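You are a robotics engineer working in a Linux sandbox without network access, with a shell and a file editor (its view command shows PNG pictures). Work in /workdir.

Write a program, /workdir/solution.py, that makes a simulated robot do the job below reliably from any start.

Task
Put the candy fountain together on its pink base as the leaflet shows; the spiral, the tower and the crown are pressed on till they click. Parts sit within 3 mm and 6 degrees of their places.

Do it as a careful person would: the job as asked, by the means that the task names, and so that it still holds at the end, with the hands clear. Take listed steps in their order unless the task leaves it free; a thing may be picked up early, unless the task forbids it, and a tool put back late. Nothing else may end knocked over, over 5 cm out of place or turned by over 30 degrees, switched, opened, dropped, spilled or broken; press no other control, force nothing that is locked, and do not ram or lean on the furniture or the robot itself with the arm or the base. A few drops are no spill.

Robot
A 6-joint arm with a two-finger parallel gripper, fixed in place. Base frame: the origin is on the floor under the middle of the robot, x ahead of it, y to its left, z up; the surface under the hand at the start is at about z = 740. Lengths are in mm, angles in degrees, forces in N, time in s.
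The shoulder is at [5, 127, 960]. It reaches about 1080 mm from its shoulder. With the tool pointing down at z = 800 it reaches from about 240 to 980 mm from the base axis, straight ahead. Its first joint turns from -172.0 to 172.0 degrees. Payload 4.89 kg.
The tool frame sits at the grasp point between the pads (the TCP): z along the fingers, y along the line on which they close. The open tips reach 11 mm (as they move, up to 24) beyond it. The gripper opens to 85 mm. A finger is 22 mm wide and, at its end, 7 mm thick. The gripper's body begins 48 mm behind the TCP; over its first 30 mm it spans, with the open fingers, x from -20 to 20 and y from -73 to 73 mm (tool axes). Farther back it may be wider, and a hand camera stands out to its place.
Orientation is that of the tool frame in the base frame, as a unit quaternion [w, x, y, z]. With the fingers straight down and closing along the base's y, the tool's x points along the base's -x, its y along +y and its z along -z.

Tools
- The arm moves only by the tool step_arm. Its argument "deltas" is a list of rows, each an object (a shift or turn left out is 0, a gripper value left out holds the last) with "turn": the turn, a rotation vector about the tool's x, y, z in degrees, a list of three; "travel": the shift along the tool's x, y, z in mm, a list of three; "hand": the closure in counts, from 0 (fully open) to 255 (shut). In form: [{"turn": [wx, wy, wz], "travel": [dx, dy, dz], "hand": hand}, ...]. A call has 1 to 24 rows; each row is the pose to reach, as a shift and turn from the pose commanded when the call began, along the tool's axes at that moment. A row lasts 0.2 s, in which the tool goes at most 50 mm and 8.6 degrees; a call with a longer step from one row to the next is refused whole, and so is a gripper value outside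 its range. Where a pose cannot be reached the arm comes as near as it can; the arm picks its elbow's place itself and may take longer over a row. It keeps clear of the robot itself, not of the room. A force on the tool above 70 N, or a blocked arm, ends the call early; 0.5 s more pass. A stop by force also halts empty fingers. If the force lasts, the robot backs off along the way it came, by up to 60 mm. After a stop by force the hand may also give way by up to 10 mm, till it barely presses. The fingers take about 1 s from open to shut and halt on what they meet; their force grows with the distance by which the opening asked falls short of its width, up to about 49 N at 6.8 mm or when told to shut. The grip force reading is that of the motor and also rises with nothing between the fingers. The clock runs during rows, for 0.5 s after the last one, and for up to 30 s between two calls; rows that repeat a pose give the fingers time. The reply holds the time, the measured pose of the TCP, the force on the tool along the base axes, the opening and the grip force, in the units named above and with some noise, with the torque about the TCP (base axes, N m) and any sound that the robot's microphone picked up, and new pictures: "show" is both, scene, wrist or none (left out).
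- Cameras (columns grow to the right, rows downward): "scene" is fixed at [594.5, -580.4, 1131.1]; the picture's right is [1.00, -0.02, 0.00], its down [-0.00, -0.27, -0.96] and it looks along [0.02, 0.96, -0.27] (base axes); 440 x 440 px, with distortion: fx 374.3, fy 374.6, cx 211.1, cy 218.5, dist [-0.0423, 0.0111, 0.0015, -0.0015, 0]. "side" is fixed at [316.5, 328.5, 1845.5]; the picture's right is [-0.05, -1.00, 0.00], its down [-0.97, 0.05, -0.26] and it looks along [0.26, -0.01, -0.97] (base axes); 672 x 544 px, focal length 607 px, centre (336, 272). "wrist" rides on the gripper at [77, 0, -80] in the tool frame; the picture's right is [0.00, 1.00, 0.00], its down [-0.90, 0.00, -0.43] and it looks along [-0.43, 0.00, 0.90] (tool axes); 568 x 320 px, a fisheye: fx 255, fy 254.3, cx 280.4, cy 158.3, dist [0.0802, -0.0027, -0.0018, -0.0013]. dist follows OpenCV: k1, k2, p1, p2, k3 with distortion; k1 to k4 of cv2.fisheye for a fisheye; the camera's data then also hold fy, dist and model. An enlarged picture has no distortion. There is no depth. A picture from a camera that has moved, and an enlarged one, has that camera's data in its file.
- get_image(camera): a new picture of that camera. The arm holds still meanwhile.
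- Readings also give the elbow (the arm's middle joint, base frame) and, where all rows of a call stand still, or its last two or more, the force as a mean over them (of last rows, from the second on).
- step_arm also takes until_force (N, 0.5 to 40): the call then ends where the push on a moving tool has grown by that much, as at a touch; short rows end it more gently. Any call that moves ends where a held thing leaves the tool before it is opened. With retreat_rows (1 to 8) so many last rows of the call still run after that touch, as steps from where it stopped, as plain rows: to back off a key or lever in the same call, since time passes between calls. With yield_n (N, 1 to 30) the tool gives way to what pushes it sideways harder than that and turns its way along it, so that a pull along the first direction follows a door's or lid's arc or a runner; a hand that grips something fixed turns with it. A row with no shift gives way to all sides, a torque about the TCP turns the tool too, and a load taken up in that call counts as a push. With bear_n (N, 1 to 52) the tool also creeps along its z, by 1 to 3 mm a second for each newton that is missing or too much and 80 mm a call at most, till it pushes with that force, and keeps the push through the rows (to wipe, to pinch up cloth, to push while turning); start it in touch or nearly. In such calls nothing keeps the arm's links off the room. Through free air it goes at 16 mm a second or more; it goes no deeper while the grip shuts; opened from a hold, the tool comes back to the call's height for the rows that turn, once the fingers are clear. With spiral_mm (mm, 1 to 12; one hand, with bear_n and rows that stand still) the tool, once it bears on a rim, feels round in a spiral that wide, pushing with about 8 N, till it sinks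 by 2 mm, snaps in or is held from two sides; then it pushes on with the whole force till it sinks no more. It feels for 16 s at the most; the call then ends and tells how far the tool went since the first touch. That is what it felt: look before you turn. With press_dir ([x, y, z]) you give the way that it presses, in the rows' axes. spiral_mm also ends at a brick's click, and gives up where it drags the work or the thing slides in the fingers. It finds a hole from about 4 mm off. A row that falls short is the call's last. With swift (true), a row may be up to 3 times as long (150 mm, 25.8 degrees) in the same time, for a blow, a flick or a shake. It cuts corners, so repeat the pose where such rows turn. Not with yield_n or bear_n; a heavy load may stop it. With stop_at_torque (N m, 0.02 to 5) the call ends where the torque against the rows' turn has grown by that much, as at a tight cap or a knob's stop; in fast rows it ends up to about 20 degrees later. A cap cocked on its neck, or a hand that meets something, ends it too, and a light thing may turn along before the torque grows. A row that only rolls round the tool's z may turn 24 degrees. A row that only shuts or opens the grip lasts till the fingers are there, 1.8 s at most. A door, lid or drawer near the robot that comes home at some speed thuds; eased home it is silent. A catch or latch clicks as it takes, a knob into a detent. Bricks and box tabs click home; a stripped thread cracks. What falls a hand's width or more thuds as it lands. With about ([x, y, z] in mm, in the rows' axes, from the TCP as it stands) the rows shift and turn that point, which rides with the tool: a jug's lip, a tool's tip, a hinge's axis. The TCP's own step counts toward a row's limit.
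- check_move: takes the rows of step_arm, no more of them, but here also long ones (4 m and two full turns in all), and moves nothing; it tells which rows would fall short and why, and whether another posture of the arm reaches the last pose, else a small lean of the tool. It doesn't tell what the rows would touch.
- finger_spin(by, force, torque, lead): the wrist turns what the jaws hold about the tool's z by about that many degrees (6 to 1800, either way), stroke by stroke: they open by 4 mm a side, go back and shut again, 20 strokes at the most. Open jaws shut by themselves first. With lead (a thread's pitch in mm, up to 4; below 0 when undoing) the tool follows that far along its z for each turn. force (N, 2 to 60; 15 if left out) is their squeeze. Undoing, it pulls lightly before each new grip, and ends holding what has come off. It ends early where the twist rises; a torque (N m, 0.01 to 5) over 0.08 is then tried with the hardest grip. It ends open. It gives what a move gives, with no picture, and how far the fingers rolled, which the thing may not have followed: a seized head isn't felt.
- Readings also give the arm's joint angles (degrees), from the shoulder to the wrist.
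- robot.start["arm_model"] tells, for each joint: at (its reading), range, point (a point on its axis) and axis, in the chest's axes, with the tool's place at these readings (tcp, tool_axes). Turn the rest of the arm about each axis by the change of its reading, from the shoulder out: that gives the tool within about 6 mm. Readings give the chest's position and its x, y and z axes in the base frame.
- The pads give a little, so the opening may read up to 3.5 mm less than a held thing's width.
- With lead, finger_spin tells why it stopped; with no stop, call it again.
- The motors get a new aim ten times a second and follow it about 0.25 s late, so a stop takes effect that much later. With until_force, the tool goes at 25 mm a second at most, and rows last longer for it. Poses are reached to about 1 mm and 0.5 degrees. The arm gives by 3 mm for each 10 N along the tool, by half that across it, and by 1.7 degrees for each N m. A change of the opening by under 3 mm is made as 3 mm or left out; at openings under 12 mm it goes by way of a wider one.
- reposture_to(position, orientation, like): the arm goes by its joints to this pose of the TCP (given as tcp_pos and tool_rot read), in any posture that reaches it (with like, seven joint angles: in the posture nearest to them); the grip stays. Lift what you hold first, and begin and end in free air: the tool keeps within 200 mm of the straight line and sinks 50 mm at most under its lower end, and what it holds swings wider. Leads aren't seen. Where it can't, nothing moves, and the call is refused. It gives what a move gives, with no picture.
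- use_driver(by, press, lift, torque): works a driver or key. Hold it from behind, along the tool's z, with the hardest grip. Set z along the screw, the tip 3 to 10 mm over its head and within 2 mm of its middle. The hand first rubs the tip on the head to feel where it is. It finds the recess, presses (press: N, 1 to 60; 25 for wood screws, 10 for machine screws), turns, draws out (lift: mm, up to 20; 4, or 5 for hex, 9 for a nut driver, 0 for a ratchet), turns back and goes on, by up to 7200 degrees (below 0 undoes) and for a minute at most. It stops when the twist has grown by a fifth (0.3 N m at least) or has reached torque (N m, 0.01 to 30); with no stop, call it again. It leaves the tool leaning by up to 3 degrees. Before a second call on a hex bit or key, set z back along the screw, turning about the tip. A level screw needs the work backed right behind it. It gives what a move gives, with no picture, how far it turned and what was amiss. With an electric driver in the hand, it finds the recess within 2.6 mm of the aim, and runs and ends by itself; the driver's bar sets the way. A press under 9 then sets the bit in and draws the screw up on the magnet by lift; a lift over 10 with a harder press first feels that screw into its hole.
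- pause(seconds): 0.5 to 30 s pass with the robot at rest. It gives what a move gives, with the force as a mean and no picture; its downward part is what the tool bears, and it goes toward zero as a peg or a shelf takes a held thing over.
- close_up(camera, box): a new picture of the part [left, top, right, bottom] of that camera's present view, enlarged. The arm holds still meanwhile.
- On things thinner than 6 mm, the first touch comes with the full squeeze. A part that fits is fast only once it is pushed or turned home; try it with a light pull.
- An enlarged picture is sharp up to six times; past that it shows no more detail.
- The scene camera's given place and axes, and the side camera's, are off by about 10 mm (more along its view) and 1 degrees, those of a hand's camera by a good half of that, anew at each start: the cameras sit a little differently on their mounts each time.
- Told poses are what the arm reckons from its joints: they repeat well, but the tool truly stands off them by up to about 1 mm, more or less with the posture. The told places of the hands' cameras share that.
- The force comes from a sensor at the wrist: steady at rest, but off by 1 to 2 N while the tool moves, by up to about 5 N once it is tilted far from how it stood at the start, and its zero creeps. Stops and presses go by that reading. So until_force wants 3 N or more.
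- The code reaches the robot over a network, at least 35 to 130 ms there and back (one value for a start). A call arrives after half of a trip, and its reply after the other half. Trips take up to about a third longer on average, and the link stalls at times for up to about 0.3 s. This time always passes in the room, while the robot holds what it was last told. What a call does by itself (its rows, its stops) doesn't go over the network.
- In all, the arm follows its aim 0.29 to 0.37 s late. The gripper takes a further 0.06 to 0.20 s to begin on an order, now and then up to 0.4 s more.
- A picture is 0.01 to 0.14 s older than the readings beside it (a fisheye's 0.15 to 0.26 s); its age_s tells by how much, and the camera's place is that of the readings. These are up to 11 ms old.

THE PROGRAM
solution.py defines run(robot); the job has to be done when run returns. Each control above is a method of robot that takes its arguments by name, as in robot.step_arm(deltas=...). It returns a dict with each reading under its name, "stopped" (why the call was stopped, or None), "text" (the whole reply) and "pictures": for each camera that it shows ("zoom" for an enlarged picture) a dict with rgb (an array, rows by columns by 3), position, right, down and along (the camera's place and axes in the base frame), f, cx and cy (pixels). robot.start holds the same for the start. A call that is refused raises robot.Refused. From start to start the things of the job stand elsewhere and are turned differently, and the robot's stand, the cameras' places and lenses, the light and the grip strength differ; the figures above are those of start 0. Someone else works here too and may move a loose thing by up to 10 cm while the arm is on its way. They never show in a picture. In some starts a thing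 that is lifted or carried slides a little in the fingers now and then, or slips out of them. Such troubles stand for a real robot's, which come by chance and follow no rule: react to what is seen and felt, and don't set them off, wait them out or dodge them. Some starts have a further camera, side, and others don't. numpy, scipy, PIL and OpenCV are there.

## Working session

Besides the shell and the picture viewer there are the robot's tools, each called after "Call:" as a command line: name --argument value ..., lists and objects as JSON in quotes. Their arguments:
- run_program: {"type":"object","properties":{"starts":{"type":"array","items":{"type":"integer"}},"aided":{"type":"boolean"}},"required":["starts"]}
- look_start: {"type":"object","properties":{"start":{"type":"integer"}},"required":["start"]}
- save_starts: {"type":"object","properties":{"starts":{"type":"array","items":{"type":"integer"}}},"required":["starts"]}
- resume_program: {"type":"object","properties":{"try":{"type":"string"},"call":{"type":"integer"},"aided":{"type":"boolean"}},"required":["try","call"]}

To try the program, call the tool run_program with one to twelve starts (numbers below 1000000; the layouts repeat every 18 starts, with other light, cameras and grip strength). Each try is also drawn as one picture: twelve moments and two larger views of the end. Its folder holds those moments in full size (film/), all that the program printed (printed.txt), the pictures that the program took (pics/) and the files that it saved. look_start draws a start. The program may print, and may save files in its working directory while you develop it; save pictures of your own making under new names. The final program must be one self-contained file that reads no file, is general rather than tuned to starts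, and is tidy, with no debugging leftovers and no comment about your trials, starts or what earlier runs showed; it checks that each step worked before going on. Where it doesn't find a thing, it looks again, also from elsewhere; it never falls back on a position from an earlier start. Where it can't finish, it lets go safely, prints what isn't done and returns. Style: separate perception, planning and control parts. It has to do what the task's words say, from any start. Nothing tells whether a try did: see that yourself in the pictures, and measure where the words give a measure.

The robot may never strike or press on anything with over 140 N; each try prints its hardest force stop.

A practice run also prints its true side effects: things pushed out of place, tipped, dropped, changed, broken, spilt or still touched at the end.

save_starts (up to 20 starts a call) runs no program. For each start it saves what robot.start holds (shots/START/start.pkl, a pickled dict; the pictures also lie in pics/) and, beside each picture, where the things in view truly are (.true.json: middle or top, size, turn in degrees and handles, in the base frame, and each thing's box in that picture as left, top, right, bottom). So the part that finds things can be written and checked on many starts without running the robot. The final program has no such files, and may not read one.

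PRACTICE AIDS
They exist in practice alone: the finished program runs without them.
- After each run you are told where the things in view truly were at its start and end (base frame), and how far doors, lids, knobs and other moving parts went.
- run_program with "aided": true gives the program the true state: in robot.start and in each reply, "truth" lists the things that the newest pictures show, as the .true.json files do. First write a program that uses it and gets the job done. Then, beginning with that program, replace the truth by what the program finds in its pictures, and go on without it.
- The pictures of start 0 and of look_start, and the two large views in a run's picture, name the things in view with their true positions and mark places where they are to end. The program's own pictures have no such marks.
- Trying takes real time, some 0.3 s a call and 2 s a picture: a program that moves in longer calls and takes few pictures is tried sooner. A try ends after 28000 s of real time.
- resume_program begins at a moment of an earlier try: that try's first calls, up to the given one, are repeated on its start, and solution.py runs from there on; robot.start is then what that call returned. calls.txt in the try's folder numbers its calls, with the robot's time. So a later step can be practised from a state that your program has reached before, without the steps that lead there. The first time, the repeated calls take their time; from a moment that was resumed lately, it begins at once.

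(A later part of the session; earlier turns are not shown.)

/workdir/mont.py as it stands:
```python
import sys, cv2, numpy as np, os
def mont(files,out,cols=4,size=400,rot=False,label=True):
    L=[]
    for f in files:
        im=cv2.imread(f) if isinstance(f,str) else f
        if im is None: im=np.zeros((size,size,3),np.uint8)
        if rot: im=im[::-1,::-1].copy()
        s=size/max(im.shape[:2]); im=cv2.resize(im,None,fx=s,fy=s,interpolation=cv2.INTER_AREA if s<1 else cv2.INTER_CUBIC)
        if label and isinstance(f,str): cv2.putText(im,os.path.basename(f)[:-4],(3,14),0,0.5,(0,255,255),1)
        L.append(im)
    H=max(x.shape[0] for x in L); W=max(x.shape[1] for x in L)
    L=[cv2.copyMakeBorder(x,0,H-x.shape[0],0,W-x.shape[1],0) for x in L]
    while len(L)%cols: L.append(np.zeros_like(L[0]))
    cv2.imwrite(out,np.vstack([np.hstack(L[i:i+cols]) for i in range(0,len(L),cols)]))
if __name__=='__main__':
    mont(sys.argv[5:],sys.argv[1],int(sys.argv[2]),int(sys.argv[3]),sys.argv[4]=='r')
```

```bash
cd /workdir && cat src/e_kinematics.py src/f_planning.py
```

```text
# ======================================================================================
# Planning: the arm's postures and the room that it needs
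# ======================================================================================

ARM_AXIS = np.array([60.0, 0.0, 960.0])     # where the first joint's axis meets the shoulder's
UPPER_ARM, FOREARM, SIDE_STEP, WRIST_STEP, HAND_LENGTH = 425.0, 392.0, 134.0, 100.0, 242.0
LONGEST_REACH = 810.0                       # shoulder to wrist, with the elbow still a little bent
Posture = namedtuple("Posture", "angles ease elbow wrist_1 wrist_2 wrist_3")


def outward(point):
    """The level direction from the robot to a point."""
    return unit((point - ARM_AXIS) * [1, 1, 0])


def tool_down(yaw):
    """Fingers straight down, with the camera looking toward this heading."""
    return np.column_stack([-heading(yaw), heading(yaw + 90), -UP])


def posture_for(tool):
    """How the arm stands for a pose of the tool.

    The angles are the first joint's, the wrist's pitch in the arm's plane and the last two joints'.
    ease is the least that is left to any limit, in mm or degrees: below 0 the pose is not to be used.
    """
    wrist_3 = tool.at(-HAND_LENGTH)
    span = max(level_distance(wrist_3, ARM_AXIS), SIDE_STEP)
    waist = azimuth(wrist_3 - ARM_AXIS) - np.degrees(np.arcsin(SIDE_STEP / span))
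    ahead, left = heading([waist, waist + 90])
    pitch = np.degrees(np.arctan2(-tool.axis @ ahead, -tool.axis[2]))
    hinge = np.cos(np.radians(pitch)) * ahead - np.sin(np.radians(pitch)) * UP
    bend = angle_between(tool.axis, left)
    roll = np.degrees(np.arctan2(tool.R[:, 1] @ hinge, -tool.R[:, 0] @ hinge))
    wrist_2 = wrist_3 - WRIST_STEP * hinge
    wrist_1 = wrist_2 - SIDE_STEP * left
    out, rise = (wrist_1 - ARM_AXIS) @ ahead, (wrist_1 - ARM_AXIS)[2]
    reach = np.hypot(out, rise)
    spread = np.arccos(np.clip((reach ** 2 + UPPER_ARM ** 2 - FOREARM ** 2) / (2 * reach * UPPER_ARM), -1, 1))
    slope = np.arctan2(rise, out) + spread
    elbow = ARM_AXIS + UPPER_ARM * (np.cos(slope) * ahead + np.sin(slope) * UP)
    off_body = UPPER_ARM * np.cos(slope) + np.interp(abs(waist), [30, 65], [210, 80])
    ease = min(LONGEST_REACH - reach, reach - 200, out - 100, off_body, 165 - abs(waist), pitch + 105, 55 - pitch,
               62 - abs(bend - 90), 170 - abs(roll))
    return Posture(np.array([waist, pitch, bend, roll]), ease, elbow, wrist_1, wrist_2, wrist_3)


def orientation_for(angles):
    """The tool's axes at a posture's angles."""
    waist, pitch, bend, roll = angles
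    return turn(UP, waist) @ turn(Y, pitch) @ turn(X, 90 - bend) @ tool_down(-roll)


@lru_cache(maxsize=None)
def hand_balls(opening):
    """The hand and its camera as balls (x, y, z, radius) in the tool's frame."""
    balls = [(0, 0, -115, 42), (0, 0, -145, 42), (0, 0, -175, 44), (0, 0, -205, 46), (83, 0, -92, 23),
             (58, 0, -104, 18), (-45, 0, -93, 22), (-45, 0, -113, 22)]
    for low, high in finger_boxes(opening):
        corners = lattice(*(np.linspace(a, b, int(np.ceil((b - a) / 14)) + 1) for a, b in zip(low, high)))
        balls += [(*corner, 0.0) for corner in corners]
    return np.array(balls, float)


def arm_balls(posture):
    """The arm's links as balls in the base frame."""
    elbow, wrist_1, wrist_2, wrist_3 = posture[2:]
    left = (wrist_2 - wrist_1) / SIDE_STEP
    links = [(wrist_3, wrist_2, 54, 3), (wrist_2 - 45 * left, wrist_1, 58, 3), (wrist_1, elbow, 48, 8),
             (elbow, elbow + 140 * left, 72, 3)]
    return np.vstack([np.linspace([*a, radius], [*b, radius], count) for a, b, radius, count in links])


# ======================================================================================
# Planning: ways through the room, and poses for looking, gripping and setting down
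# ======================================================================================

COMFORT = 25.0      # the gap that free moves try to keep from things
GRID = 25.0         # the spacing of the poses on a route
LIFT = 60.0         # how far a part is lifted off the table
Load = namedtuple("Load", "shape grip width")               # grip: the part's frame in the tool's
Grasp = namedtuple("Grasp", "tool hold pitch")
Clearance = namedtuple("Clearance", "ease gap low")         # to the arm's limits, to things and to the table


class Room:
    """What the arm has to keep clear of: the table, blocks for walls and clutter, and the parts."""

    def __init__(self):
        self.table, self.blocks, self.parts = TABLE_HEIGHT, [], {}

    def without(self, *shapes):
        return {shape: pose for shape, pose in self.parts.items() if shape not in shapes}

    def clearance(self, tool, opening, load=None, apart=()):
        """How free the arm, the hand and its load stand at a pose; some parts may be left out of account."""
        posture = posture_for(tool)
        balls = np.vstack([placed_hand(tool, opening, load), arm_balls(posture)])
        gaps = [(block.distance(balls[:, :3]) - balls[:, 3]).min() for block in self.blocks]
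        gaps += [gap_to(shape, pose, balls) for shape, pose in self.without(*apart).items()]
        return Clearance(posture.ease, min(gaps, default=np.inf), (balls[:, 2] - balls[:, 3]).min() - self.table)


def placed_hand(tool, opening, load=None):
    """The hand and its load as balls in the base frame."""
    balls = hand_balls(round(opening))
    if load:
        balls = np.vstack([balls, np.pad(load.grip.points(load.shape.bulk), ((0, 0), (0, 1)))])
    return np.column_stack([tool.points(balls[:, :3]), balls[:, 3]])


def gap_to(shape, pose, balls):
    """The least room between some balls and a part."""
    near = balls[np.linalg.norm(balls[:, :3] - pose.at(shape.height / 2), axis=1) - balls[:, 3] < shape.size + 70]
    return (shape.distance(pose.local(near[:, :3])) - near[:, 3]).min(initial=np.inf)


def cheapest_path(first, last, neighbours, toll, estimate):
    """A greedy best-first search.  A node's toll is only worked out once the search comes to it."""
    frontier, parents = [(0.0, 0.0, first, first, True)], {}
    while frontier and last not in parents and len(parents) < 4000:
        _, cost, node, parent, paid = heapq.heappop(frontier)
        if node in parents:
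            continue
        if paid:
            parents[node] = parent
            for other in neighbours(node):
                heapq.heappush(frontier, (cost + 1 + 2 * estimate(other), cost + 1, other, node, False))
        elif np.isfinite(toll(node)):
            heapq.heappush(frontier, (cost + toll(node) + 2 * estimate(node), cost + toll(node), node, parent, True))
    if last not in parents:
        raise Setback("there is no free way for the arm")
    path = [last]
    while path[-1] != first:
        path.append(parents[path[-1]])
    return path[::-1]


def route(room, start, goal, opening, load=None):
    """Poses that lead clear of everything to a goal.  A node is a stage of the straight way, and a detour."""
    angles = np.array([posture_for(end).angles for end in (start, goal)])
    climb = round((goal.p[2] - start.p[2]) / GRID)
    way = goal.p - start.p - climb * GRID * UP
    stages = int(max(np.linalg.norm(way) / GRID, np.abs(angles[1] - angles[0]).max() / 10.0)) + 1
    last = (stages, 0, 0, climb)
    ends = [room.clearance(end, opening, load) for end in (start, goal)]
    least = np.minimum(np.min(ends, axis=0) - 1.0, (0.0, 6.0, 20.0))
    cruise = LIFT - 10.0 if load else 140.0
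    sidesteps = [(0, 0, 0), *map(tuple, np.vstack([np.eye(3), -np.eye(3)]).astype(int).tolist())]

    def frame(node):
        share = node[0] / stages
        return Frame(start.p + share * way + GRID * np.array(node[1:]),
                     orientation_for(angles[0] + share * (angles[1] - angles[0])))

    @lru_cache(maxsize=None)
    def toll(node):
        free = room.clearance(frame(node), opening, load)
        if (np.array(free) < least).any():
            return np.inf
        if node[:3] in ((0, 0, 0), (stages, 0, 0)):
            return (min(COMFORT, max(ends[node[0] > 0].gap, 2.0)) / max(free.gap, 2.0)) ** 4
        return (COMFORT / max(free.gap, 2.0)) ** 4 + max(cruise - free.low, 0.0) / 15.0

    def neighbours(node):
        stage, x, y, z = node
        return [(stage + on, x + dx, y + dy, z + dz) for on in (0, 1) for dx, dy, dz in sidesteps
                if stage + on <= stages]

    path = cheapest_path((0, 0, 0, 0), last, neighbours, toll, lambda node: np.abs(np.subtract(node, last)).sum())
    return [frame(node) for node in path[1:-1]] + [goal]


def staging(room, start, goal, opening, load):
    """The free pose nearest to a goal on the level way to it, so that a load is only raised at the last."""
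    for share in np.linspace(1.0, 0.0, 40):
        frame = Frame(start.p + share * (goal.p - start.p) * [1, 1, 0], goal.R)
        free = room.clearance(frame, opening, load)
        if free.ease > 3 and free.gap > 1.5 * COMFORT and free.low > 20:
            return frame
    return start


def viewpoint(room, camera, target, distance, elevation, yaw, opening):
    """A free pose from which the camera looks at a point about as asked; yaw counts from the robot's outward."""
    changes = lattice([0, 50, 100, 170, 250], range(-40, 21, 10), range(-90, 91, 15))
    others = {shape: pose for shape, pose in room.parts.items() if level_distance(pose.p, target) > shape.size}
    for farther, higher, further_round in changes[np.argsort(np.abs(changes) @ [0.2, 1.0, 0.35], kind="stable")]:
        tilt = elevation + higher - 90 + angle_between(camera.axis, UP)
        axes = tool_down(azimuth(outward(target)) + yaw + further_round) @ turn(Y, tilt)
        eye = target - (distance + farther) * axes @ camera.axis
        tool = Frame(eye - axes @ camera.p, axes)
        if elevation + higher < 25 or posture_for(tool).ease < 8:
            continue
        free, sight = room.clearance(tool, opening), np.linspace(eye, target + 5 * UP, 30)
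        if (free.gap > 1.2 * COMFORT and free.low > 60
                and all(shape.distance(pose.local(sight)).min() > 8 for shape, pose in others.items())):
            return tool
    raise Setback("a place can't be looked at from anywhere")


def hand_on(pose, hold, spin, pitch, table):
    """The tool's pose for a hold on a part.  At pitch 0 the hand comes along the part's axis, from its top."""
    lean = abs(np.sin(np.radians(pitch)))
    axes = pose.R @ tool_down(spin) @ turn(Y, pitch)
    across = unit(axes[:, 2] - (axes[:, 2] @ pose.axis) * pose.axis)
    tips = pose.at(hold.low + 11 * lean) + min(10.0, 25 * lean) * across
    lowest = tips[2] - np.abs(axes[2, :2]) @ [11, hold.width / 2 + hold.play + 7.5]
    back = max(table + 1.5 - lowest, 0.0) / max(-axes[2, 2], 0.1)
    return Frame(tips - (back + tip_reach(hold.width)) * axes[:, 2], axes)


def contact_length(pose, hold, tool):
    """Along how much of a hold's band the pads would lie."""
    line = tool.local(pose.p + np.linspace(*hold.band, 20)[:, None] * pose.axis)
    depth = tip_reach(hold.width) - line[:, 2]
    return float(np.mean((np.abs(line[:, 0]) < 10.5) & (depth > 0.5) & (depth < 36)) * np.ptp(hold.band))


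def approach_to(tool):
    """The pose from which the hand goes straight in to a grasp, and to which it draws back."""
    return Frame(tool.at(-55.0 - 30.0 * np.hypot(*tool.axis[:2])), tool.R)


def regrasps_left(step, hold, pitch):
    """How often a part held so has to be set down before it can go on the fountain."""
    if hold is step.holds[0] and abs(pitch) <= step.steepest:
        return 0
    return 1 if abs(pitch) <= 45 else 2


def plan_grasp(room, step, pose, most_regrasps=2, carriers=()):
    """The best way to take a part where it is, or None.  The fingers may come close to the parts that carry it."""
    close = {**{shape: room.parts[shape] for shape in carriers}, step.shape: pose}
    if pose.tilt > 20:
        pose = Frame(pose.p, turn(UP, azimuth(pose.axis)) @ turn(Y, pose.tilt))
    for regrasps in range(most_regrasps + 1):
        options = []
        for hold, pitch, spin in product(step.holds, range(-135, 136, 15), range(0, 360, 10)):
            if regrasps_left(step, hold, pitch) != regrasps or abs(abs(pitch) - pose.tilt) > 55:
                continue
            tool = hand_on(pose, hold, spin, pitch, room.table)
            posture, contact = posture_for(tool), contact_length(pose, hold, tool)
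            slant = 180 - tool.tilt
            if (posture.ease < 0 or slant > 55 or abs(tool.R[2, 1]) > 0.4
                    or contact < min(4.0, 0.6 * np.ptp(hold.band))):
                continue
            opening = hold.width + 2 * hold.play
            poses = tool, approach_to(tool), tool.shifted(LIFT * UP)
            ease, gap, low = np.min([room.clearance(each, opening, apart=close) for each in poses], axis=0)
            hand = placed_hand(Frame(tool.at(-3.0), tool.R), opening)
            own_gap = min(gap_to(*part, hand) for part in close.items())
            shut_gap = gap_to(step.shape, pose, placed_hand(tool, hold.width + 3))
            if ease > 0 and gap > 4 and low > 0.5 and own_gap > 0.4 and shut_gap > -0.3:
                merit = (2 * min(gap, 20) + 8 * min(own_gap, 4) + min(ease, 12) + min(contact, 10)
                         - 0.1 * abs(posture.angles[3]) - 0.5 * slant - 60 * abs(tool.R[2, 1]))
                options.append((merit, Grasp(tool, hold, pitch)))
        if options:
            return max(options, key=lambda option: option[0])[1]
    return None


def carried_along(tool, hold, old, new):
    """A grasp's pose, corrected for a resting part's newly measured pose."""
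    middle = np.mean(hold.band)
    yaw = azimuth(new.axis) - azimuth(old.axis) if 20 < old.tilt < 160 else 0.0
    return tool.turned(turn(UP, yaw), old.at(middle)).shifted(new.at(middle) - old.at(middle))


def plan_set_down(room, places, step, tool, opening, load):
    """The tool's pose for setting a load down close by, upright if the grip allows, so that it is easier to take."""
    held = tool @ load.grip
    upright = angle_between(load.grip.axis, -UP) < 52
    rest = min(step.shape.rests, key=lambda pose: abs(pose.tilt - (0 if upright else held.tilt)))
    attitude = turn(UP, -azimuth(held.axis)) @ held.R
    rest = Frame(rest.p, swing(attitude[:, 2], rest.axis) @ attitude)
    radii = np.linalg.norm((places - ARM_AXIS)[:, :2], axis=1)
    costs = np.linalg.norm((places - held.at(step.shape.height / 2))[:, :2], axis=1)
    costs += 3 * np.maximum(np.abs(radii - 600) - 170, 0)
    for place in places[np.argsort(costs)[:250]] * [1, 1, 0] + room.table * UP:
        options = []
        for yaw in range(0, 360, 20):
            pose = Frame(place, turn(UP, yaw)) @ rest
            goal = pose @ load.grip.inverse
            poses = goal, approach_to(goal), goal.shifted(LIFT * UP)
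            if min(posture_for(each).ease for each in poses) > 8:
                if min(room.clearance(each, opening + 16, load).gap for each in poses) > 1.2 * COMFORT:
                    change = np.abs(posture_for(goal).angles - posture_for(tool).angles) @ [0, 2, 2, 1]
                    options.append((change, pose, goal))
        for _, pose, goal in sorted(options, key=lambda option: option[0])[:6]:
            if plan_grasp(room, step, pose, 0 if upright else 1):
                return goal
    raise Setback(f"there is no place to set the {step.shape.name} down")


def best_turn(room, goal, axis_point, rise, tool, opening, apart):
    """A pose of the tool turned round an upright axis till it is free, also higher up, and easy to come to."""
    options = []
    for yaw in range(0, 360, 15):
        turned = goal.turned(turn(UP, yaw), axis_point)
        ease, gap, _ = np.min([room.clearance(turned.shifted(lift * UP), opening, apart=apart)
                               for lift in (0, rise)], axis=0)
        angles = posture_for(turned).angles
        if ease > 0 and gap > 4:
            effort = abs(angles[3] - posture_for(tool).angles[3]) + abs(angles[3]) + abs(angles[2] - 90)
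            options.append((effort - 8 * min(gap, 30) - 4 * min(ease, 15), turned))
    if not options:
        raise Setback("there is no room for the hand over the fountain")
    return min(options, key=lambda option: option[0])[1]
```

```bash
cd /workdir && cat src/g_control.py
```

```text
# ======================================================================================
# Control
# ======================================================================================

TOUCH = 4.0     # the force that counts as a touch
NUDGE = 8.0     # the force under which a chamfer leads a part in
GIVE = 0.35     # how far the arm gives for each N
WIDE = 85.0     # the widest opening


class Arm:
    """The robot's arm, gripper and hand camera."""

    def __init__(self, robot):
        self.robot = robot
        self.mount = np.zeros(6)
        self.clicks = 0
        self.note(robot.start)
        self.lens = robot.get_image(camera="wrist")["pictures"]["wrist"]
        axes = np.column_stack([self.lens[k] for k in ("right", "down", "along")])
        self.camera = self.tool.inverse @ Frame(np.asarray(self.lens["position"], float), axes)

    def note(self, reply):
        w, x, y, z = reply["tool_rot"]
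        self.tool = Frame(np.array(reply["tcp_pos"], float), Rotation.from_quat([x, y, z, w]).as_matrix())
        self.opening = float(reply["opening"])
        self.force = np.array(reply["wrist_force"], float)
        heard = [line for line in reply["text"].splitlines() if line.startswith("heard")]
        self.clicks += any("snap" in line or "click" in line for line in heard)

    def send(self, rows, **options):
        """Runs some rows.  Tells whether they ended early, which only rows that feel their way may do."""
        try:
            reply = self.robot.step_arm(deltas=rows, **options)
        except self.robot.Refused as refusal:
            raise Setback(f"a move was refused: {refusal}") from refusal
        self.note(reply)
        if "left the tool" in (reply["stopped"] or ""):
            raise Slip("it slipped out of the fingers")
        if reply["stopped"] and not options:
            raise Setback(reply["stopped"])
        if "out of reach" in reply["text"]:
            raise Setback("the arm fell short of a pose")
        return bool(reply["stopped"])

    def row(self, frame):
        return {"travel": self.tool.local(frame.p).tolist(), "turn": rotation_between(self.tool.R, frame.R).tolist()}

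    def follow(self, legs, **options):
        """Goes along straight legs, each a pose and the mm a row to it, and comes to rest."""
        path = [self.tool]
        for goal, stride in legs:
            path += steps_between(path[-1], goal, stride)
        path = path[1:] + path[-1:]
        return any(self.send([self.row(frame) for frame in path[k:k + 24]], **options)
                   for k in range(0, len(path), 24))

    def go(self, frames, stride=40.0):
        self.follow([(frame, stride) for frame in frames])

    def feel(self, legs, force=TOUCH):
        """Goes along legs till the tool touches something.  Tells whether it did."""
        return self.follow(legs, until_force=force)

    def bear_down(self, force, **options):
        self.send([{}] * 10, bear_n=force, press_dir=(-self.tool.R[2]).tolist(), **options)

    def relax(self, unloaded):
        """Eases off till the upward force is about what it was with the tool unloaded."""
        for _ in range(3):
            if self.force[2] - unloaded > 3.5:
                self.send([{"travel": (GIVE * (self.force[2] - unloaded) * self.tool.R[2]).tolist()}] * 2)

    def set_opening(self, width):
        self.send([{"hand": int(round(np.clip(255 * (1 - width / WIDE), 0, 255)))}])

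    def wide_view(self):
        return View(self.robot.get_image(camera="wrist")["pictures"]["wrist"], self.mount, self.tool, self.opening)

    def view_of(self, centre, radius):
        """A picture of a ball in space, enlarged as far as that fits."""
        sight = self.tool.local(centre) - self.camera.p
        first = unit(np.cross(sight, Y))
        rim = heading(np.arange(0, 360, 30))[:, :2] @ np.array([first, np.cross(unit(sight), first)])
        uv = pixels((sight + radius * rim) @ self.camera.R, self.lens)
        size = np.array(self.lens["rgb"].shape[1::-1])
        side = max(np.ptp(uv, axis=0).max(), 56.0)
        if side > 1.15 * size.min():
            return self.wide_view()
        side = int(min(side, size.min()))
        left, top = np.clip((uv.min(axis=0) + uv.max(axis=0) - side) / 2, 0, size - side).astype(int).tolist()
        reply = self.robot.close_up(camera="wrist", box=[left, top, left + side, top + side])
        return View(reply["pictures"]["zoom"], self.mount, self.tool, self.opening)


def steps_between(start, end, stride):
    """The poses on the straight line from one pose to another, at most a stride and a row's turn apart."""
    twist = rotation_between(start.R, end.R)
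    count = int(np.ceil(max(np.linalg.norm(end.p - start.p) / stride, np.linalg.norm(twist) / 6.5, 1e-3)))
    return [Frame(start.p + share * (end.p - start.p),
                  start.R @ Rotation.from_rotvec(share * twist, degrees=True).as_matrix())
            for share in np.arange(1, count + 1) / count]


class Worker:
    """The arm in its room: it travels, looks, and takes up and lets go of parts."""

    def __init__(self, robot):
        self.arm, self.room, self.load = Arm(robot), Room(), None

    @property
    def held(self):
        """The pose of the part in the fingers."""
        return self.arm.tool @ self.load.grip

    def travel(self, goal):
        self.arm.go(route(self.room, self.arm.tool, goal, self.arm.opening, self.load))

    def face(self, target, distance, elevation=65.0, yaw=0.0):
        """Points the camera at a place, with the fingers out of its way."""
        self.travel(viewpoint(self.room, self.arm.camera, target, distance, elevation, yaw, WIDE))
        if self.arm.opening < WIDE - 3:
            self.arm.set_opening(WIDE)

    def view_of_part(self, shape, pose, margin=8.0):
        return self.arm.view_of(pose.at(shape.height / 2), shape.size + margin)

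    def grip(self, shape, hold, tool, lift):
        """From about the approach pose, goes in round a part, shuts the fingers on it and lifts it."""
        arm, back = self.arm, approach_to(tool)
        if np.linalg.norm(rotation_between(arm.tool.R, tool.R)) < 0.7:
            tool = Frame(tool.at(tip_reach(hold.width)) - tip_reach(hold.width) * arm.tool.axis, arm.tool.R)
        if arm.feel([(Frame(back.at(10.0), tool.R), 5.0), (Frame(tool.at(-16.0), tool.R), 5.0), (tool, 2.5)]):
            if np.linalg.norm(arm.tool.p - tool.p) > 3.5:
                arm.go([back], 10.0)
                raise Setback("the fingers met something on their way to it")
        arm.set_opening(hold.ask)
        if not -3.5 < arm.opening - hold.width < 2.5:
            arm.set_opening(hold.width + 2 * hold.play)
            arm.go([back], 10.0)
            raise Setback("the fingers didn't close on it")
        grip = arm.tool.inverse @ self.room.parts.pop(shape)
        self.load = Load(shape, grip.shifted(-grip.at(np.mean(hold.band))[1] * Y), arm.opening)
        arm.go([arm.tool.shifted(lift * UP)], 10.0)

    def check_grip(self):
        """Looks how the load sits in the fingers now.  Tells whether it shows there."""
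        shape, grip, width = self.load
        if self.arm.opening < width - 3.5:
            raise Slip("it is gone from the fingers")
        fit = fit_held(self.view_of_part(shape, self.held), shape, grip, self.room.parts)
        if fit.match > LIKELY:
            self.load = Load(shape, self.arm.tool.inverse @ fit.pose, width)
        return fit.match > LIKELY

    def let_go(self, play):
        self.room.parts[self.load.shape] = self.held
        self.load = None
        self.arm.set_opening(self.arm.opening + 2 * play)

    def set_down(self, step, places, doubt):
        """Puts the load down on a free part of the table.  It may touch so much higher than expected."""
        arm, shape = self.arm, step.shape
        goal = plan_set_down(self.room, places, step, arm.tool, arm.opening, self.load)
        self.travel(goal.shifted(25.0 * UP))
        self.check_grip()
        rest = at_rest(shape, goal @ self.load.grip, self.room.table)
        rest = rest.shifted((self.room.table - rest.points(shape.bulk)[:, 2].min()) * UP)
        goal = rest @ self.load.grip.inverse
        arm.feel([(goal.shifted(10.0 * UP), 4.0), (goal.shifted(-3.0 * UP), 1.5)])
        if arm.tool.p[2] > goal.p[2] + doubt:
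            self.room.blocks.append(block_round(rest.at(shape.height / 2), 20.0))
            arm.go([goal.shifted(LIFT * UP)], 10.0)
            raise Setback("something is in its way on the table")
        self.let_go(7.0)
        arm.go([approach_to(arm.tool)], 10.0)
```

```bash
cd /workdir && cat src/h_job.py
```

```text
# ======================================================================================
# The job
# ======================================================================================

SHAPES = (BASE, BASIN, LARGE, MEDIUM, SMALL, TOWER, CROWN, SPIRAL, GUIDE, SEAL)     # as they are looked for
CALIBRATION_VIEWS = ((280, 65, 120), (270, 65, 70), (230, 80, 10), (380, 70, 30), (230, 55, 0), (250, 45, -35),
                     (270, 65, -70), (280, 65, -120))       # distance, elevation and yaw
ACTIONS = 16        # the most that is done for one step of the leaflet, with all that is tried again
HOVER = 12.0        # how far over the fountain's top a part is lined up


class Scout:
    """Finds the parts on the table and keeps the room up to date."""

    def __init__(self, worker):
        self.worker, self.arm, self.room = worker, worker.arm, worker.room
        self.palette = self.map = self.places = None
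        self.views = []         # those on the map while the survey lasts
        self.depth = 12.0       # how far the camera's place may be off along its view
        self.yaws = cycle((55, -55, 0))

    def survey(self):
        """Maps the table, calibrates the camera at the fountain's base and finds the parts."""
        if not self.map:
            self.look_round()
        self.look_over()
        self.search([BASE])
        self.locate(BASE)
        self.calibrate()
        self.search(SHAPES)
        self.search_anew(SHAPES)
        self.room.blocks = self.map.obstacles(self.room.parts)
        self.places = self.map.open_places(self.room.parts)

    def look_round(self):
        """Begins the map from where the hand starts."""
        start, views = self.arm.tool, []
        for yaw in (-65, 0, 65):
            self.worker.travel(Frame(start.p, tool_down(azimuth(outward(start.p)) + yaw)))
            views.append(self.arm.wide_view())
        self.palette = Palette(views)
        self.map = TableMap(self.palette)
        self.add_to_map(views)

    def look_over(self, yaw=0.0):
        """Adds views from high over the table to the map."""
        cells = self.map.cells[self.map.outline()]
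        middle = azimuth(outward(cells[np.linalg.norm(cells - ARM_AXIS, axis=1) < 1000].mean(axis=0)))
        for side in (25, 0, -25):
            with suppress(Setback):
                self.worker.face(ARM_AXIS * [1, 1, 0] + 760 * heading(middle + side) + self.room.table * UP, 520, 65, yaw)
                self.add_to_map([self.arm.wide_view()])

    def add_to_map(self, views):
        """Adds views to the map.  The obstacles follow it only while the survey lasts."""
        for view in views:
            self.map.add(view)
        if self.places is None:
            self.views += views
            self.room.blocks = self.map.obstacles(self.room.parts)

    def calibrate(self):
        """Measures the camera's mount and the table's height at the base, and draws the map anew."""
        base, views = Frame(self.room.parts[BASE].p, np.eye(3)), []
        for outlook in CALIBRATION_VIEWS:
            with suppress(Setback):
                self.worker.face(base.at(60), *outlook)
                views.append(self.arm.view_of(base.at(60), 85))
        mount, base, misses = calibrate(views, BASE, base)
        if len(misses) < 6 or np.median(misses) > 0.6:
            raise Setback("the views of the base don't agree")
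        self.arm.mount, self.room.table, self.room.parts[BASE], self.depth = mount, base.p[2], base, 0.0
        views, self.views, self.map = self.views, [], TableMap(self.palette)
        for view in views:
            view.remount(mount)
        self.add_to_map(views)

    def missing(self, shapes):
        return [shape for shape in shapes if shape not in self.room.parts]

    def search(self, shapes, yaw=0.0, usual_only=True):
        """Looks closely at what the map can't account for, till these parts are found."""
        visited = []
        while (missing := self.missing(shapes)) and len(visited) < 6 + 2 * len(shapes):
            place = self.map.next_blob(self.room.parts, visited, min(shape.radius for shape in missing) ** 2)
            if place is None:
                return
            visited.append(place)
            with suppress(Setback):
                self.scan(place, missing, yaw, usual_only)

    def search_anew(self, shapes):
        """Searches the table afresh and from another side for those of some parts that are missing."""
        if self.missing(shapes):
            yaw = next(self.yaws)
            self.map.forget()
            self.look_over(yaw / 2)
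            self.search(self.missing(shapes), yaw, usual_only=False)

    def scan(self, place, shapes, yaw=0.0, usual_only=False):
        """Looks for some parts round a place on the table."""
        place = place * [1, 1, 0] + self.room.table * UP
        self.worker.face(place, 300, 65, yaw)
        view = self.arm.view_of(place + 15 * UP, 150)
        self.add_to_map([view])
        masks = self.palette.masks(view)
        for shape in shapes:
            fit = spot(view, masks, shape, ways_to_rest(shape, usual_only), place, self.depth, self.others(shape))
            if fit:
                self.confirm(shape, fit.pose, 2.0)

    def others(self, shape):
        return self.room.without(shape, *[PEG] * (shape is SPIRAL))

    def confirm(self, shape, guess, reach):
        """Fits a part on the table in a picture from where the hand is.  Tells whether it is about as guessed."""
        view = self.worker.view_of_part(shape, guess, reach + 8.0)
        fit = fit_resting(view, shape, guess, reach, self.depth, self.others(shape))
        if not stands_there(view, self.palette.masks(view), shape, fit, self.others(shape)):
            return False
        self.room.parts[shape] = fit.pose
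        if shape is SPIRAL and fit.pose.tilt < 20 and fit.pose.p[2] > self.room.table + 3:
            self.room.parts[PEG] = Frame(fit.pose.p * [1, 1, 0] + self.room.table * UP, np.eye(3))
        return True

    def still_there(self, shape):
        return self.confirm(shape, at_rest(shape, self.room.parts[shape], self.room.table), 6.0)

    def locate(self, shape):
        """Makes sure where a part is on the table: where it was last, round there, or anywhere."""
        if shape in self.room.parts:
            place = self.room.parts[shape].at(shape.height / 2)
            self.worker.face(place, 210 + 1.2 * shape.size)
            if not self.still_there(shape):
                del self.room.parts[shape]
                self.scan(place, [shape])
        self.search_anew([shape])
        if shape not in self.room.parts:
            raise Setback(f"the {shape.name} wasn't found")
        if shape is BASIN and self.room.parts[BASIN].tilt < 20:
            pose = self.room.parts[BASIN]
            self.room.parts[BASIN] = pose.spun(pin_spin(self.arm.view_of(pose.at(10), 45), BASIN, pose))


class Fountain:
    """What is built so far: where it stands, and how the next part sits on it."""

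    def __init__(self, worker, scout):
        self.worker, self.arm, self.room, self.scout = worker, worker.arm, worker.room, scout
        self.built = [BASE]

    @property
    def top(self):
        """The height of its highest point."""
        return max(self.room.parts[shape].at(shape.height)[2] for shape in self.built)

    def seat(self, step):
        """The pose of a part once it is home."""
        foot = [*self.room.parts[step.host].p[:2], self.room.parts[BASE].p[2] + step.seat]
        return Frame(np.array(foot), np.eye(3))

    def under(self, point):
        """Whether a point is over the fountain."""
        return level_distance(point, self.room.parts[BASE].p) < 70

    def add(self, step):
        """Counts a part that is home as built.  Only the basin has play enough to sit off its host's axis."""
        pose = self.room.parts[step.shape]
        foot = pose.p if step.shape is BASIN else self.seat(step).p
        self.room.parts[step.shape] = Frame(foot, swing(pose.axis, UP) @ pose.R)
        self.built.append(step.shape)

    def refit(self, reach):
        """Fits the fountain in a picture from where the hand is.  Tells whether it shows as expected."""
        group = {shape: self.room.parts[shape] for shape in self.built}
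        others = self.room.without(*self.built)
        if self.worker.load:
            others[self.worker.load.shape] = self.worker.held
        middle = self.room.parts[BASE].at(0.3 * (self.top - self.room.table) + 55)
        group, match, count = fit_group(self.arm.view_of(middle, 95 + reach), group, others, reach)
        if match > LIKELY and count > 40:
            self.room.parts.update(group)
        return match > LIKELY or count <= 40

    def look_at(self, step):
        """Faces a step's seat, and makes sure where the fountain stands."""
        self.worker.face(self.seat(step).at(step.shape.height / 2), 200 + step.shape.size, 55)
        if not (self.refit(4.0) or self.refit(110.0)):
            raise Setback("the fountain doesn't show as it should")

    def inspect(self, step):
        """Looks where on the fountain's axis a step's part is.  Tells whether it is there."""
        self.look_at(step)
        shape, seat, others = step.shape, self.seat(step), self.room.without(step.shape)
        view = self.worker.view_of_part(shape, seat, 12.0)
        fit = fit_seated(view, shape, seat, others)
        if fit.match < SURE or level_distance(fit.pose.at(shape.height / 2), seat.p) > 1.8:
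            highest = self.top - seat.p[2] + 3
            view = self.worker.view_of_part(shape, seat.shifted(highest / 2 * UP), 8 + highest / 2)
            fit = fit_threaded(view, shape, seat, highest, others)
        there = fit.match > LIKELY and colour_share(view, self.scout.palette.masks(view), shape, fit.pose, others) > 0.5
        if there:
            self.room.parts[shape] = fit.pose
        return there


class Assembly:
    """Works through the leaflet's steps."""

    def __init__(self, robot):
        self.worker = Worker(robot)
        self.arm, self.room = self.worker.arm, self.worker.room
        self.scout = Scout(self.worker)
        self.fountain = Fountain(self.worker, self.scout)
        self.pressed = set()        # the parts that have clicked, or have had the hardest press

    def take(self, step):
        """Takes a part up.  Tells whether it can go on the fountain as it is held."""
        shape, pose = step.shape, self.room.parts[step.shape]
        carriers = self.fountain.built if self.fountain.under(pose.p) else []
        grasp = plan_grasp(self.room, step, pose, carriers=carriers)
        if not grasp:
            raise Setback("the fingers can't get at it")
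        tool, hold = grasp.tool, grasp.hold
        self.arm.set_opening(hold.width + 2 * hold.play)
        self.worker.travel(approach_to(tool))
        if not carriers:
            if not self.scout.still_there(shape):
                raise Setback("it is no longer where it was")
            tool = carried_along(tool, hold, pose, self.room.parts[shape])
        self.pressed.discard(shape)
        self.worker.grip(shape, hold, tool, self.fountain.top + HOVER - pose.p[2] if carriers else LIFT)
        return regrasps_left(step, hold, grasp.pitch) == 0

    def bring_over(self, step):
        """Carries the load low to the fountain's side, and from there up over it."""
        arm, worker, seat = self.arm, self.worker, self.fountain.seat(step)
        rise = self.fountain.top + HOVER - seat.p[2]
        goal = Frame(seat.p, swing(worker.held.axis, UP) @ worker.held.R) @ worker.load.grip.inverse
        goal = best_turn(self.room, goal, seat.p, rise, arm.tool, arm.opening, self.fountain.built).shifted(rise * UP)
        if not self.fountain.under(worker.held.p):
            worker.travel(staging(self.room, arm.tool, goal, arm.opening, worker.load))
        worker.travel(goal)

    def line_up(self, step):
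        """Looks at the load and the fountain, and rights the load.  Gives the tool's pose that has it home."""
        arm, worker, throat = self.arm, self.worker, step.shape.throat
        if not worker.check_grip():
            raise Setback("it doesn't show in the fingers as it should")
        if not self.fountain.refit(4.0):
            raise Setback("the fountain isn't where it was")
        if worker.held.tilt > 0.8:
            arm.go([arm.tool.turned(swing(worker.held.axis, UP), worker.held.at(throat)).shifted(2.0 * UP)], 4.0)
        return arm.tool.shifted(self.fountain.seat(step).at(throat) - worker.held.at(throat))

    def thread(self, step):
        """Lowers the load on the fountain as far as it goes without force."""
        arm = self.arm
        for search in (0, 0, 3, 5):
            goal, unloaded = self.line_up(step), arm.force[2]
            stages = [(arm.tool.p[2] - goal.p[2] - 4.0, 2.0), (step.tight + 5.0, 4.0), (step.tight - 5.0, 1.25),
                      (step.deepest, 2.5)]
            arm.feel([(goal.shifted(height * UP), stride) for height, stride in stages if height <= stages[0][0]], NUDGE)
            if search and arm.tool.p[2] - goal.p[2] > step.let_go:
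                arm.bear_down(NUDGE, spiral_mm=search)
                arm.relax(unloaded)
            if arm.tool.p[2] - goal.p[2] <= step.let_go:
                return
            arm.go([arm.tool.shifted(10.0 * UP)], 4.0)
        raise Setback("it doesn't go down on the fountain")

    def put_on(self, step):
        """Puts the load on the fountain, pushes it as far as the grip allows and lets it go."""
        arm = self.arm
        self.bring_over(step)
        unloaded, clicks = arm.force[2], arm.clicks
        self.thread(step)
        if step.push and arm.clicks == clicks and angle_between(self.worker.load.grip.axis, -UP) < 10:
            arm.bear_down(step.push)
        if arm.clicks > clicks:
            self.pressed.add(step.shape)
        arm.relax(unloaded)
        self.worker.let_go(step.holds[0].play)
        self.draw_up(approach_to(arm.tool))

    def draw_up(self, back):
        """Draws the hand back to a pose and up over the fountain."""
        top = max(pose.at(shape.height)[2] for shape, pose in self.room.parts.items() if self.fountain.under(pose.p))
        self.arm.go([back, back.shifted(max(top + 50 - back.p[2], 0) * UP)], 12.0)

    def press_home(self, step):
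        """Presses a part down with the fingertips, harder and harder till it is home."""
        arm, pose, press = self.arm, self.room.parts[step.shape], step.press
        spot_on, reach = pose.at(press.height), tip_reach(press.opening)
        seated = self.fountain.seat(step).p[2] + press.height + reach
        rise = max(self.fountain.top - spot_on[2], 0) + 20
        tool = best_turn(self.room, Frame(spot_on + reach * UP + press.offset * Y, tool_down(0)), spot_on, rise,
                         arm.tool, press.opening, [*self.fountain.built, step.shape])
        arm.set_opening(press.opening)
        self.worker.travel(tool.shifted(rise * UP))
        tool, clicks = Frame(tool.p, arm.tool.R), arm.clicks
        arm.feel([(tool.shifted((rise - 5.0) * UP), 4.0), (tool.shifted(6.0 * UP), 4.0), (tool.shifted(-4.0 * UP), 1.5)])
        if arm.tool.p[2] > tool.p[2] + 4.0:
            raise Setback("the fingertips met something on their way to it")
        for force in (16, 26, 36, 46, 52):
            arm.bear_down(force)
            if arm.clicks > clicks or arm.tool.p[2] < seated + (-3.0 if step.clicks else 0.8):
                break
        if arm.tool.p[2] < seated - 3.0:
            raise Setback("the fingertips missed it")
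        self.pressed.add(step.shape)
        self.room.parts[step.shape] = pose.shifted(min(arm.tool.p[2] - tool.p[2], 0) * UP)
        self.draw_up(arm.tool)

    def advance(self, step):
        """Looks where a step's part is and does what is next for it."""
        shape, fountain = step.shape, self.fountain
        if self.worker.load:
            self.worker.set_down(step, self.scout.places, 6.0)
        if (shape not in self.room.parts or fountain.under(self.room.parts[shape].p)) and fountain.inspect(step):
            pose, seat = self.room.parts[shape], fountain.seat(step)
            centred = level_distance(pose.at(shape.height / 2), seat.p) < 2.5 and pose.tilt < 5
            if centred and abs(pose.p[2] - seat.p[2]) < 2 and (shape in self.pressed or not step.clicks):
                return fountain.add(step)
            if centred and step.press and pose.p[2] - seat.p[2] < step.let_go + 2:
                return self.press_home(step)
        else:
            self.scout.locate(shape)
        if self.take(step):
            self.put_on(step)

    def recover(self, step, setback):
        """Gets the hand free after a setback, and makes sure where the fountain stands."""
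        arm, worker, fountain = self.arm, self.worker, self.fountain
        if worker.load and isinstance(setback, Slip):
            pose = worker.held
            worker.let_go(5.0)
            if not fountain.under(pose.p):
                self.room.parts[step.shape] = at_rest(step.shape, pose, self.room.table)
        if fountain.under(arm.tool.p):
            foot = worker.held.p[2] if worker.load else arm.tool.p[2] - 40
            arm.go([arm.tool.shifted(max(fountain.top + HOVER - foot, 0) * UP)], 8.0)
        if worker.load:
            worker.set_down(step, self.scout.places, LIFT)
            fountain.look_at(step)

    def prepare(self):
        """Surveys the table.  Tells whether that worked."""
        for _ in range(3):
            try:
                self.scout.survey()
                return True
            except Setback as setback:
                print(f"Survey: {setback}.")
        return False

    def do(self, step):
        """Carries out a step of the leaflet.  Tells whether its part is home."""
        setback = None
        for _ in range(ACTIONS):
            try:
                if setback:
                    self.recover(step, setback)
                setback = None
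                self.advance(step)
            except Setback as error:
                print(f"{step.shape.name.capitalize()}: {error}.")
                setback = error
            if step.shape in self.fountain.built:
                return True
        self.give_up(step, setback)
        return False

    def give_up(self, step, setback):
        """Leaves the hand empty and clear."""
        with suppress(Setback):
            self.recover(step, setback)
        if self.worker.load:
            with suppress(Setback):
                start = self.arm.tool
                self.arm.feel([(start.shifted((self.room.table - start.p[2]) * UP), 2.5)])
                self.worker.let_go(7.0)
                self.arm.go([start.shifted(LIFT * UP)], 10.0)


def run(robot):
    assembly = Assembly(robot)
    left = list(STEPS)
    if assembly.prepare():
        while left and assembly.do(left[0]):
            del left[0]
    if left:
        print("Not done, and not on the fountain:", ", ".join(step.shape.name for step in left))
    else:
        print("The fountain is put together.")
```

```bash
cd /workdir && cat x_hook.py t15.py t14.py dev.py build.py; ls runs
```

```text
# ---------------- development hook ----------------
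import time as _time, pickle as _pickle, traceback as _tb
np.set_printoptions(precision=1,suppress=True,linewidth=200)
_log=open('log.txt','w'); _S={'t':0,'n':0,'v':0,'truth':{},'t0':_time.time(),'depth':0,'w':None}
_NAMES={'base':'fountain base','basin':'fountain basin','seal':'spindle seal','spiral':'spiral feeder','tower':'fountain tower','guide':'spiral guide','crown':'fountain crown'}
def _L(*a): print(f"[{_S['n']:3d} {_S['t']:5.0f}s]",*a,file=_log,flush=True)
class _Spy:
    def __init__(s,r): s.r=r; s.start=r.start; s.Refused=r.Refused
    def __getattr__(s,k):
        f=getattr(s.r,k)
        def g(**kw):
            rep=f(**kw); _S['n']+=1; _S['t']=rep.get('time_s',_S['t'])
            for t in rep.get('truth') or []:
                o=_S['truth'].get(t['name']); _S['truth'][t['name']]=t
                if o and np.linalg.norm(np.subtract(o['centre'],t['centre']))>15 and t['foot_top_z'][0]<755 and o['foot_top_z'][0]<755: _L('  ~truth moved',t['name'],o['centre'],'->',t['centre'],t['tilt'])
            if k=='step_arm':
                ex=[x for x in rep['text'].split('\n') if x.split(':')[0] not in('time_s','tcp_pos','tool_rot','wrist_force','ft_torque','opening','grip_force','joint angles','elbow','chest position','chest axes',"joints allow a turn about the tool's z of",'mean force','truth') and x.strip()]
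                opt={a:b for a,b in kw.items() if a not in('deltas','press_dir')}
                if ex or 'bear_n' in opt or kw['deltas'][0].get('hand',0)>=200 or (opt and _S.get('goal') and np.hypot(*(_S['goal'].p-rep['tcp_pos'])[:2])<9):
                    _L('   arm',opt or kw['deltas'][0].get('hand',''),np.array(rep['tcp_pos']),'F',np.array(rep['wrist_force']),'o',rep['opening'],'|'.join(ex).replace('the force on the tool changed by as much as was asked','TOUCH').replace("; the commanded pose now lies on the row's line, as far along as the tool got",'')[:300])
            return rep
        return g
def _ov(view,group,others,text):
    im=np.asarray(view.picture['rgb'])[:,:,::-1].astype(np.uint8).copy()
    P,N,o,w=edge_terms(view,group,others,0.7)
    if len(P):
        for u,ww in zip(view.project(P),w): cv2.circle(im,(int(u[0]*16),int(u[1]*16)),18,(0,255,0) if ww>0.4 else (255,0,255),-1,cv2.LINE_AA,4)
    cv2.putText(im,text,(3,im.shape[0]-8),0,0.7,(0,255,255),2)
    cv2.imwrite(f"o{view.id:03d}_{text.split()[1]}.jpg",im)
_vi=View.__init__
def _vinit(s,picture,mount,tool,opening):
    _vi(s,picture,mount,tool,opening); _S['v']+=1; s.id=_S['v']
    w=_S['w']
    _pickle.dump({'pic':{**picture,'rgb':cv2.imencode('.png',np.asarray(picture['rgb']))[1]},'p':tool.p,'R':tool.R,'opening':opening,'mount':mount,'call':_S['n'],'truth':dict(_S['truth']),
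        'parts':{k.name:tuple(v) for k,v in w.room.parts.items()},'load':w.load and (w.load.shape.name,tuple(w.load.grip)),'table':w.room.table},open(f'v{s.id:03d}.pkl','wb'))
View.__init__=_vinit
def _tr(shape,pose):
    t=_S['truth'].get(_NAMES.get(shape.name,shape.name))
    return f"err {pose.at(shape.height/2)-t['centre']} tt {t['tilt']}" if t else ''
def _fitlog(name,oi):
    f=globals()[name]
    def g(view,shape,*a,**k):
        _S['depth']+=1; r=f(view,shape,*a,**k); _S['depth']-=1
        if _S['depth']==0 and r:
            ex=''
            if name=='fit_held':
                gr=view.tool.inverse@r.pose; ex=f"slid {gr.at(shape.height)-a[0].at(shape.height)} {angle_between(gr.axis,a[0].axis):.1f}deg"
            if name in('fit_seated','fit_threaded'): sg=unit((a[0].p-view.eye)*[1,1,0]); of=r.pose.at(shape.height/2)-a[0].at(shape.height/2); ex=f"off along {of@sg:.2f} across {of@np.cross(UP,sg):.2f} z {of[2]:.2f}"
            _L(f"  v{view.id} {name} {shape.name} m={r.match:.2f} n={r.count} {r.pose.p} tilt {r.pose.tilt:.1f}",ex,_tr(shape,r.pose))
            _ov(view,{shape:r.pose},a[oi],f"v{view.id} {shape.name.split()[0]} {r.match:.2f}")
        return r
    globals()[name]=g
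for _n in ('fit_resting','fit_held','fit_seated','fit_threaded'): _fitlog(_n,-1)
_spot=spot
def spot(view,masks,shape,*a):
    _S['depth']+=1; r=_spot(view,masks,shape,*a); _S['depth']-=1
    return r
_st=stands_there
def stands_there(view,masks,shape,fit,others):
    r=_st(view,masks,shape,fit,others)
    if _S['depth']==0 and (not r or fit.match<SURE): _L(f"  stands {r} colour {colour_share(view,masks,shape,fit.pose,others)[0]:.2f} wood {wood_share(view,masks,shape,fit.pose,others)[0]:.2f}")
    return r
_fg=fit_group
def fit_group(view,group,others,reach):
    g,m,c=_fg(view,group,others,reach); _L(f"  v{view.id} group m={m:.2f} n={c} shift {g[BASE].p-group[BASE].p}"); _ov(view,g,others,f"v{view.id} group {m:.2f}"); return g,m,c
_cal=calibrate
def calibrate(*a):
    r=_cal(*a); _L('  calibrate',np.degrees(r[0][:3]).round(2).tolist(),r[0][3:],r[1].p,np.round(r[2],2).tolist()); return r
_route=route
def route(room,start,goal,opening,load=None):
    t=_time.time(); r=_route(room,start,goal,opening,load); t=_time.time()-t
    c=np.array([room.clearance(f,opening,load) for f in r]).min(axis=0)
    if t>1 or c[1]<15: _L(f"  route {len(r)} nodes {t:.1f}s min ease/gap/low {c} to {goal.p}")
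    return r
_pg=plan_grasp
def plan_grasp(room,step,pose,*a,**k):
    t=_time.time(); r=_pg(room,step,pose,*a,**k)
    if not a: _L(f"  grasp {r and (r.hold.width,r.pitch,r.tool.p,posture_for(r.tool).angles)} {_time.time()-t:.1f}s")
    return r
def _trace(cls,name):
    f=getattr(cls,name)
    def g(s,*a,**k):
        _L(name,*[x.shape.name if isinstance(x,Step) else x.name if isinstance(x,Shape) else x for x in a if isinstance(x,(Step,Shape,np.ndarray)) and np.size(x if isinstance(x,np.ndarray) else 0)<4])
        try: return f(s,*a,**k)
        except Setback as e: _L('!! SETBACK in',name,e); raise
    setattr(cls,name,g)
for _c,_ns in ((Scout,'scan locate look_over'),(Assembly,'do take put_on press_home recover'),(Fountain,'inspect'),(Worker,'set_down')):
    for _n in _ns.split(): _trace(_c,_n)
def _mapimg(M,room,name):
    im=np.zeros(M.blur.shape+(3,),np.uint8); im[np.isfinite(M.blur)]=60; im[M.bare]=(40,90,140); o=M.outline(); im[o&M.covered]=(170,170,170); im[o&~M.bare&np.isfinite(M.blur)]=(255,255,255)
    for b in room.blocks: im[np.abs(b.distance(M.cells.reshape(-1,3)+UP*10)).reshape(o.shape)<3]=(0,0,255)
    for sh,p in room.parts.items():
        c=((p.at(sh.height/2)-M.cells[0,0])/M.CELL); cv2.circle(im,(int(c[1]),int(c[0])),int(sh.radius/M.CELL),(0,200,0),1)
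    cv2.circle(im,(280,280),5,(0,255,0),-1); cv2.imwrite(name,im[::-1,::-1])
_ub=Scout.search
def _ubw(s,*a,**k):
    m=s.missing(a[0]); _ub(s,*a,**k)
    if m: _S['m']=_S.get('m',0)+1; _mapimg(s.map,s.room,f"map{_S['m']:02d}.png"); _L('searched',[x.name for x in m][:3],'missing',[x.name for x in s.missing(a[0])])
Scout.search=_ubw
_lu=Assembly.line_up
def _luw(s,step):
    g=_lu(s,step); _S['goal']=g; _L('  goal',g.p,'tilt %.2f'%s.worker.held.tilt); return g
Assembly.line_up=_luw
_wi=Worker.__init__
def _winit(s,robot): _wi(s,robot); _S['w']=s
Worker.__init__=_winit
_run=run
def run(robot):
    try: _run(_Spy(robot))
    except Exception: _L(_tb.format_exc()); raise
    finally: _L('real time',round(_time.time()-_S['t0']),'cpu',round(_time.process_time()),'views',_S['v'])
"""offline detector test on all scan views: python3 t15.py runs..."""
from t14 import *
for run in sys.argv[1:]:
    pal=Palette([loadview(run,i) for i in (1,2,3)])
    n=len(glob.glob(f'runs/{run}/v*.pkl')); last=loadview(run,n); mount=last.d['mount']; table=last.d['table']
    T0=time.time(); good=[]
    for i,place in scans(run):
        v=loadview(run,i)
        if v.d['load'] or v.picture.get('model')=='fisheye' and False: continue
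        v.remount(mount); masks=pal.masks(v); place=place*[1,1,0]+table*UP
        for sh in SHAPES:
            t=truth_of(v,sh)
            if t and t['foot_top_z'][0]>760: continue
            f=spot(v,masks,sh,ways_to_rest(sh,True),place,0.0,{})
            near=t and level_distance(t['centre'],place)<90 and v.shows(np.array([t['centre']]))[0]
            if f:
                e=np.linalg.norm(f.pose.at(sh.height/2)-t['centre']) if t else 99
                if e>5.5: print(run,i,'FALSE',sh.name,'m %.2f n %d e %.0f'%(f.match,f.count,e),f.pose.p)
                else: good.append(f"{sh.name[:3]}{f.match:.2f}")
            elif near: print(run,i,'MISS',sh.name,'d %.0f'%level_distance(t['centre'],place))
    print(run,' '.join(sorted(good)),'%.0fs'%(time.time()-T0))
from dev import *
import re,sys
NAMES={'base':'fountain base','basin':'fountain basin','seal':'spindle seal','spiral':'spiral feeder','tower':'fountain tower','guide':'spiral guide','crown':'fountain crown'}
def scans(run):
    """(view index, place) of each scan"""
    calls={}
    for f in sorted(glob.glob(f'runs/{run}/v*.pkl')):
        d=pickle.load(open(f,'rb')); calls[d['call']]=int(f[-7:-4])
    out=[]
    for l in open(f'runs/{run}/log.txt'):
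        m=re.match(r'\[\s*(\d+)\s+\d+s\] scan \[(.*)\]',l)
        if m:
            n=int(m[1]); c=min([k for k in calls if k>n],default=None)
            if c: out.append((calls[c],np.array(m[2].split(),float)))
    return out
def truth_of(v,sh):
    t=v.d['truth'].get(NAMES.get(sh.name,sh.name)); return t
if __name__=='__main__':
  for run,ids in (('020_start121',(13,22,27,28)),('020_start122',(14,20))):
    pal=Palette([loadview(run,i) for i in (1,2,3)])
    for i,place in scans(run):
        if i not in ids: continue
        v=loadview(run,i); masks=pal.masks(v)
        cv2.imwrite(f'view/m{i}.png',np.dstack([masks['metal']*255,masks['wood']*128,masks['pale']*255]).astype(np.uint8))
        for sh in SHAPES:
            t=truth_of(v,sh)
            if not t or level_distance(t['centre'],place)>90 or sh in v.parts: continue
            rest=ways_to_rest(sh,True)[0]; g=Frame(np.r_[t['centre'][:2],740],turn(UP,t['yaw']))@rest
            f=fit_resting(v,sh,g,14,12,{})
            Z=np.zeros((1,3))
            print(run[-3:],i,sh.name,'m %.2f n %d'%f[1:],f.pose.p-g.p,'colour %.2f wood %.2f'%(colour_share(v,masks,sh,f.pose,Z,{})[0],wood_round(v,masks,sh,f.pose,{})),'spot',spot(v,masks,sh,[rest],place,110,v.parts))
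            cv2.imwrite(f'view/o{i}.png',overlay(v,{sh:f.pose}))
import glob, pickle, json, os, time
from mont import mont
for _f in sorted(glob.glob('/workdir/src/*.py')): exec(compile(open(_f).read(), _f, 'exec'))
np.set_printoptions(precision=2,suppress=True,linewidth=160)
def oldview(f, mount=np.zeros(6)):
    d=pickle.load(open(f,'rb'))
    return View(d['pic'],mount,Frame(d['p'],d['R']),d['opening'])
def overlay(view, group, scale=1, text=None, others={}):
    im=np.asarray(view.picture['rgb'])[:,:,::-1].astype(np.uint8).copy()
    if scale!=1: im=cv2.resize(im,None,fx=scale,fy=scale,interpolation=cv2.INTER_CUBIC)
    if group:
        P,N,o,w=edge_terms(view,group,others,0.7)
        for u,ww in zip((view.project(P)+0.5)*scale-0.5,w): cv2.circle(im,(int(u[0]*16),int(u[1]*16)),18,(0,255,0) if ww>0.4 else (255,0,255),-1,cv2.LINE_AA,4)
    if text: cv2.putText(im,text,(3,im.shape[0]-8),0,0.7,(0,255,255),2)
    return im
ALL={s.name:s for s in SHAPES+(PEG,)}
def loadview(run,i):
    d=pickle.load(open(f'/workdir/runs/{run}/v{i:03d}.pkl','rb'))
    pic={**d['pic'],'rgb':cv2.imdecode(d['pic']['rgb'],1)}
    v=View(pic,d['mount'],Frame(d['p'],d['R']),d['opening']); v.d=d
    v.parts={ALL[k]:Frame(*f) for k,f in d['parts'].items()}
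    v.load=d['load'] and (ALL[d['load'][0]],Frame(*d['load'][1]))
    return v
"""python3 build.py [dev files...] -> solution.py (sources, then optional development hooks)"""
import sys, glob
s=''.join(open(f).read() for f in sorted(glob.glob('/workdir/src/*.py')))
for f in sys.argv[1:]: s+='\n\n'+open(f).read()
compile(s,'solution.py','exec'); open('/workdir/solution.py','w').write(s); print(len(s.splitlines()),'lines')
002_start0
003_start0
005_start0
006_start0
007_start0
007_start3
007_start9
008_start0
009_start0
010_start0
011_start0
012_start0
013_start0
014_start0
015_start18
015_start19
015_start20
015_start21
015_start22
015_start23
015_start24
015_start25
015_start26
016_start22
017_start22
018_start0
019_start0
020_start121
020_start122
```

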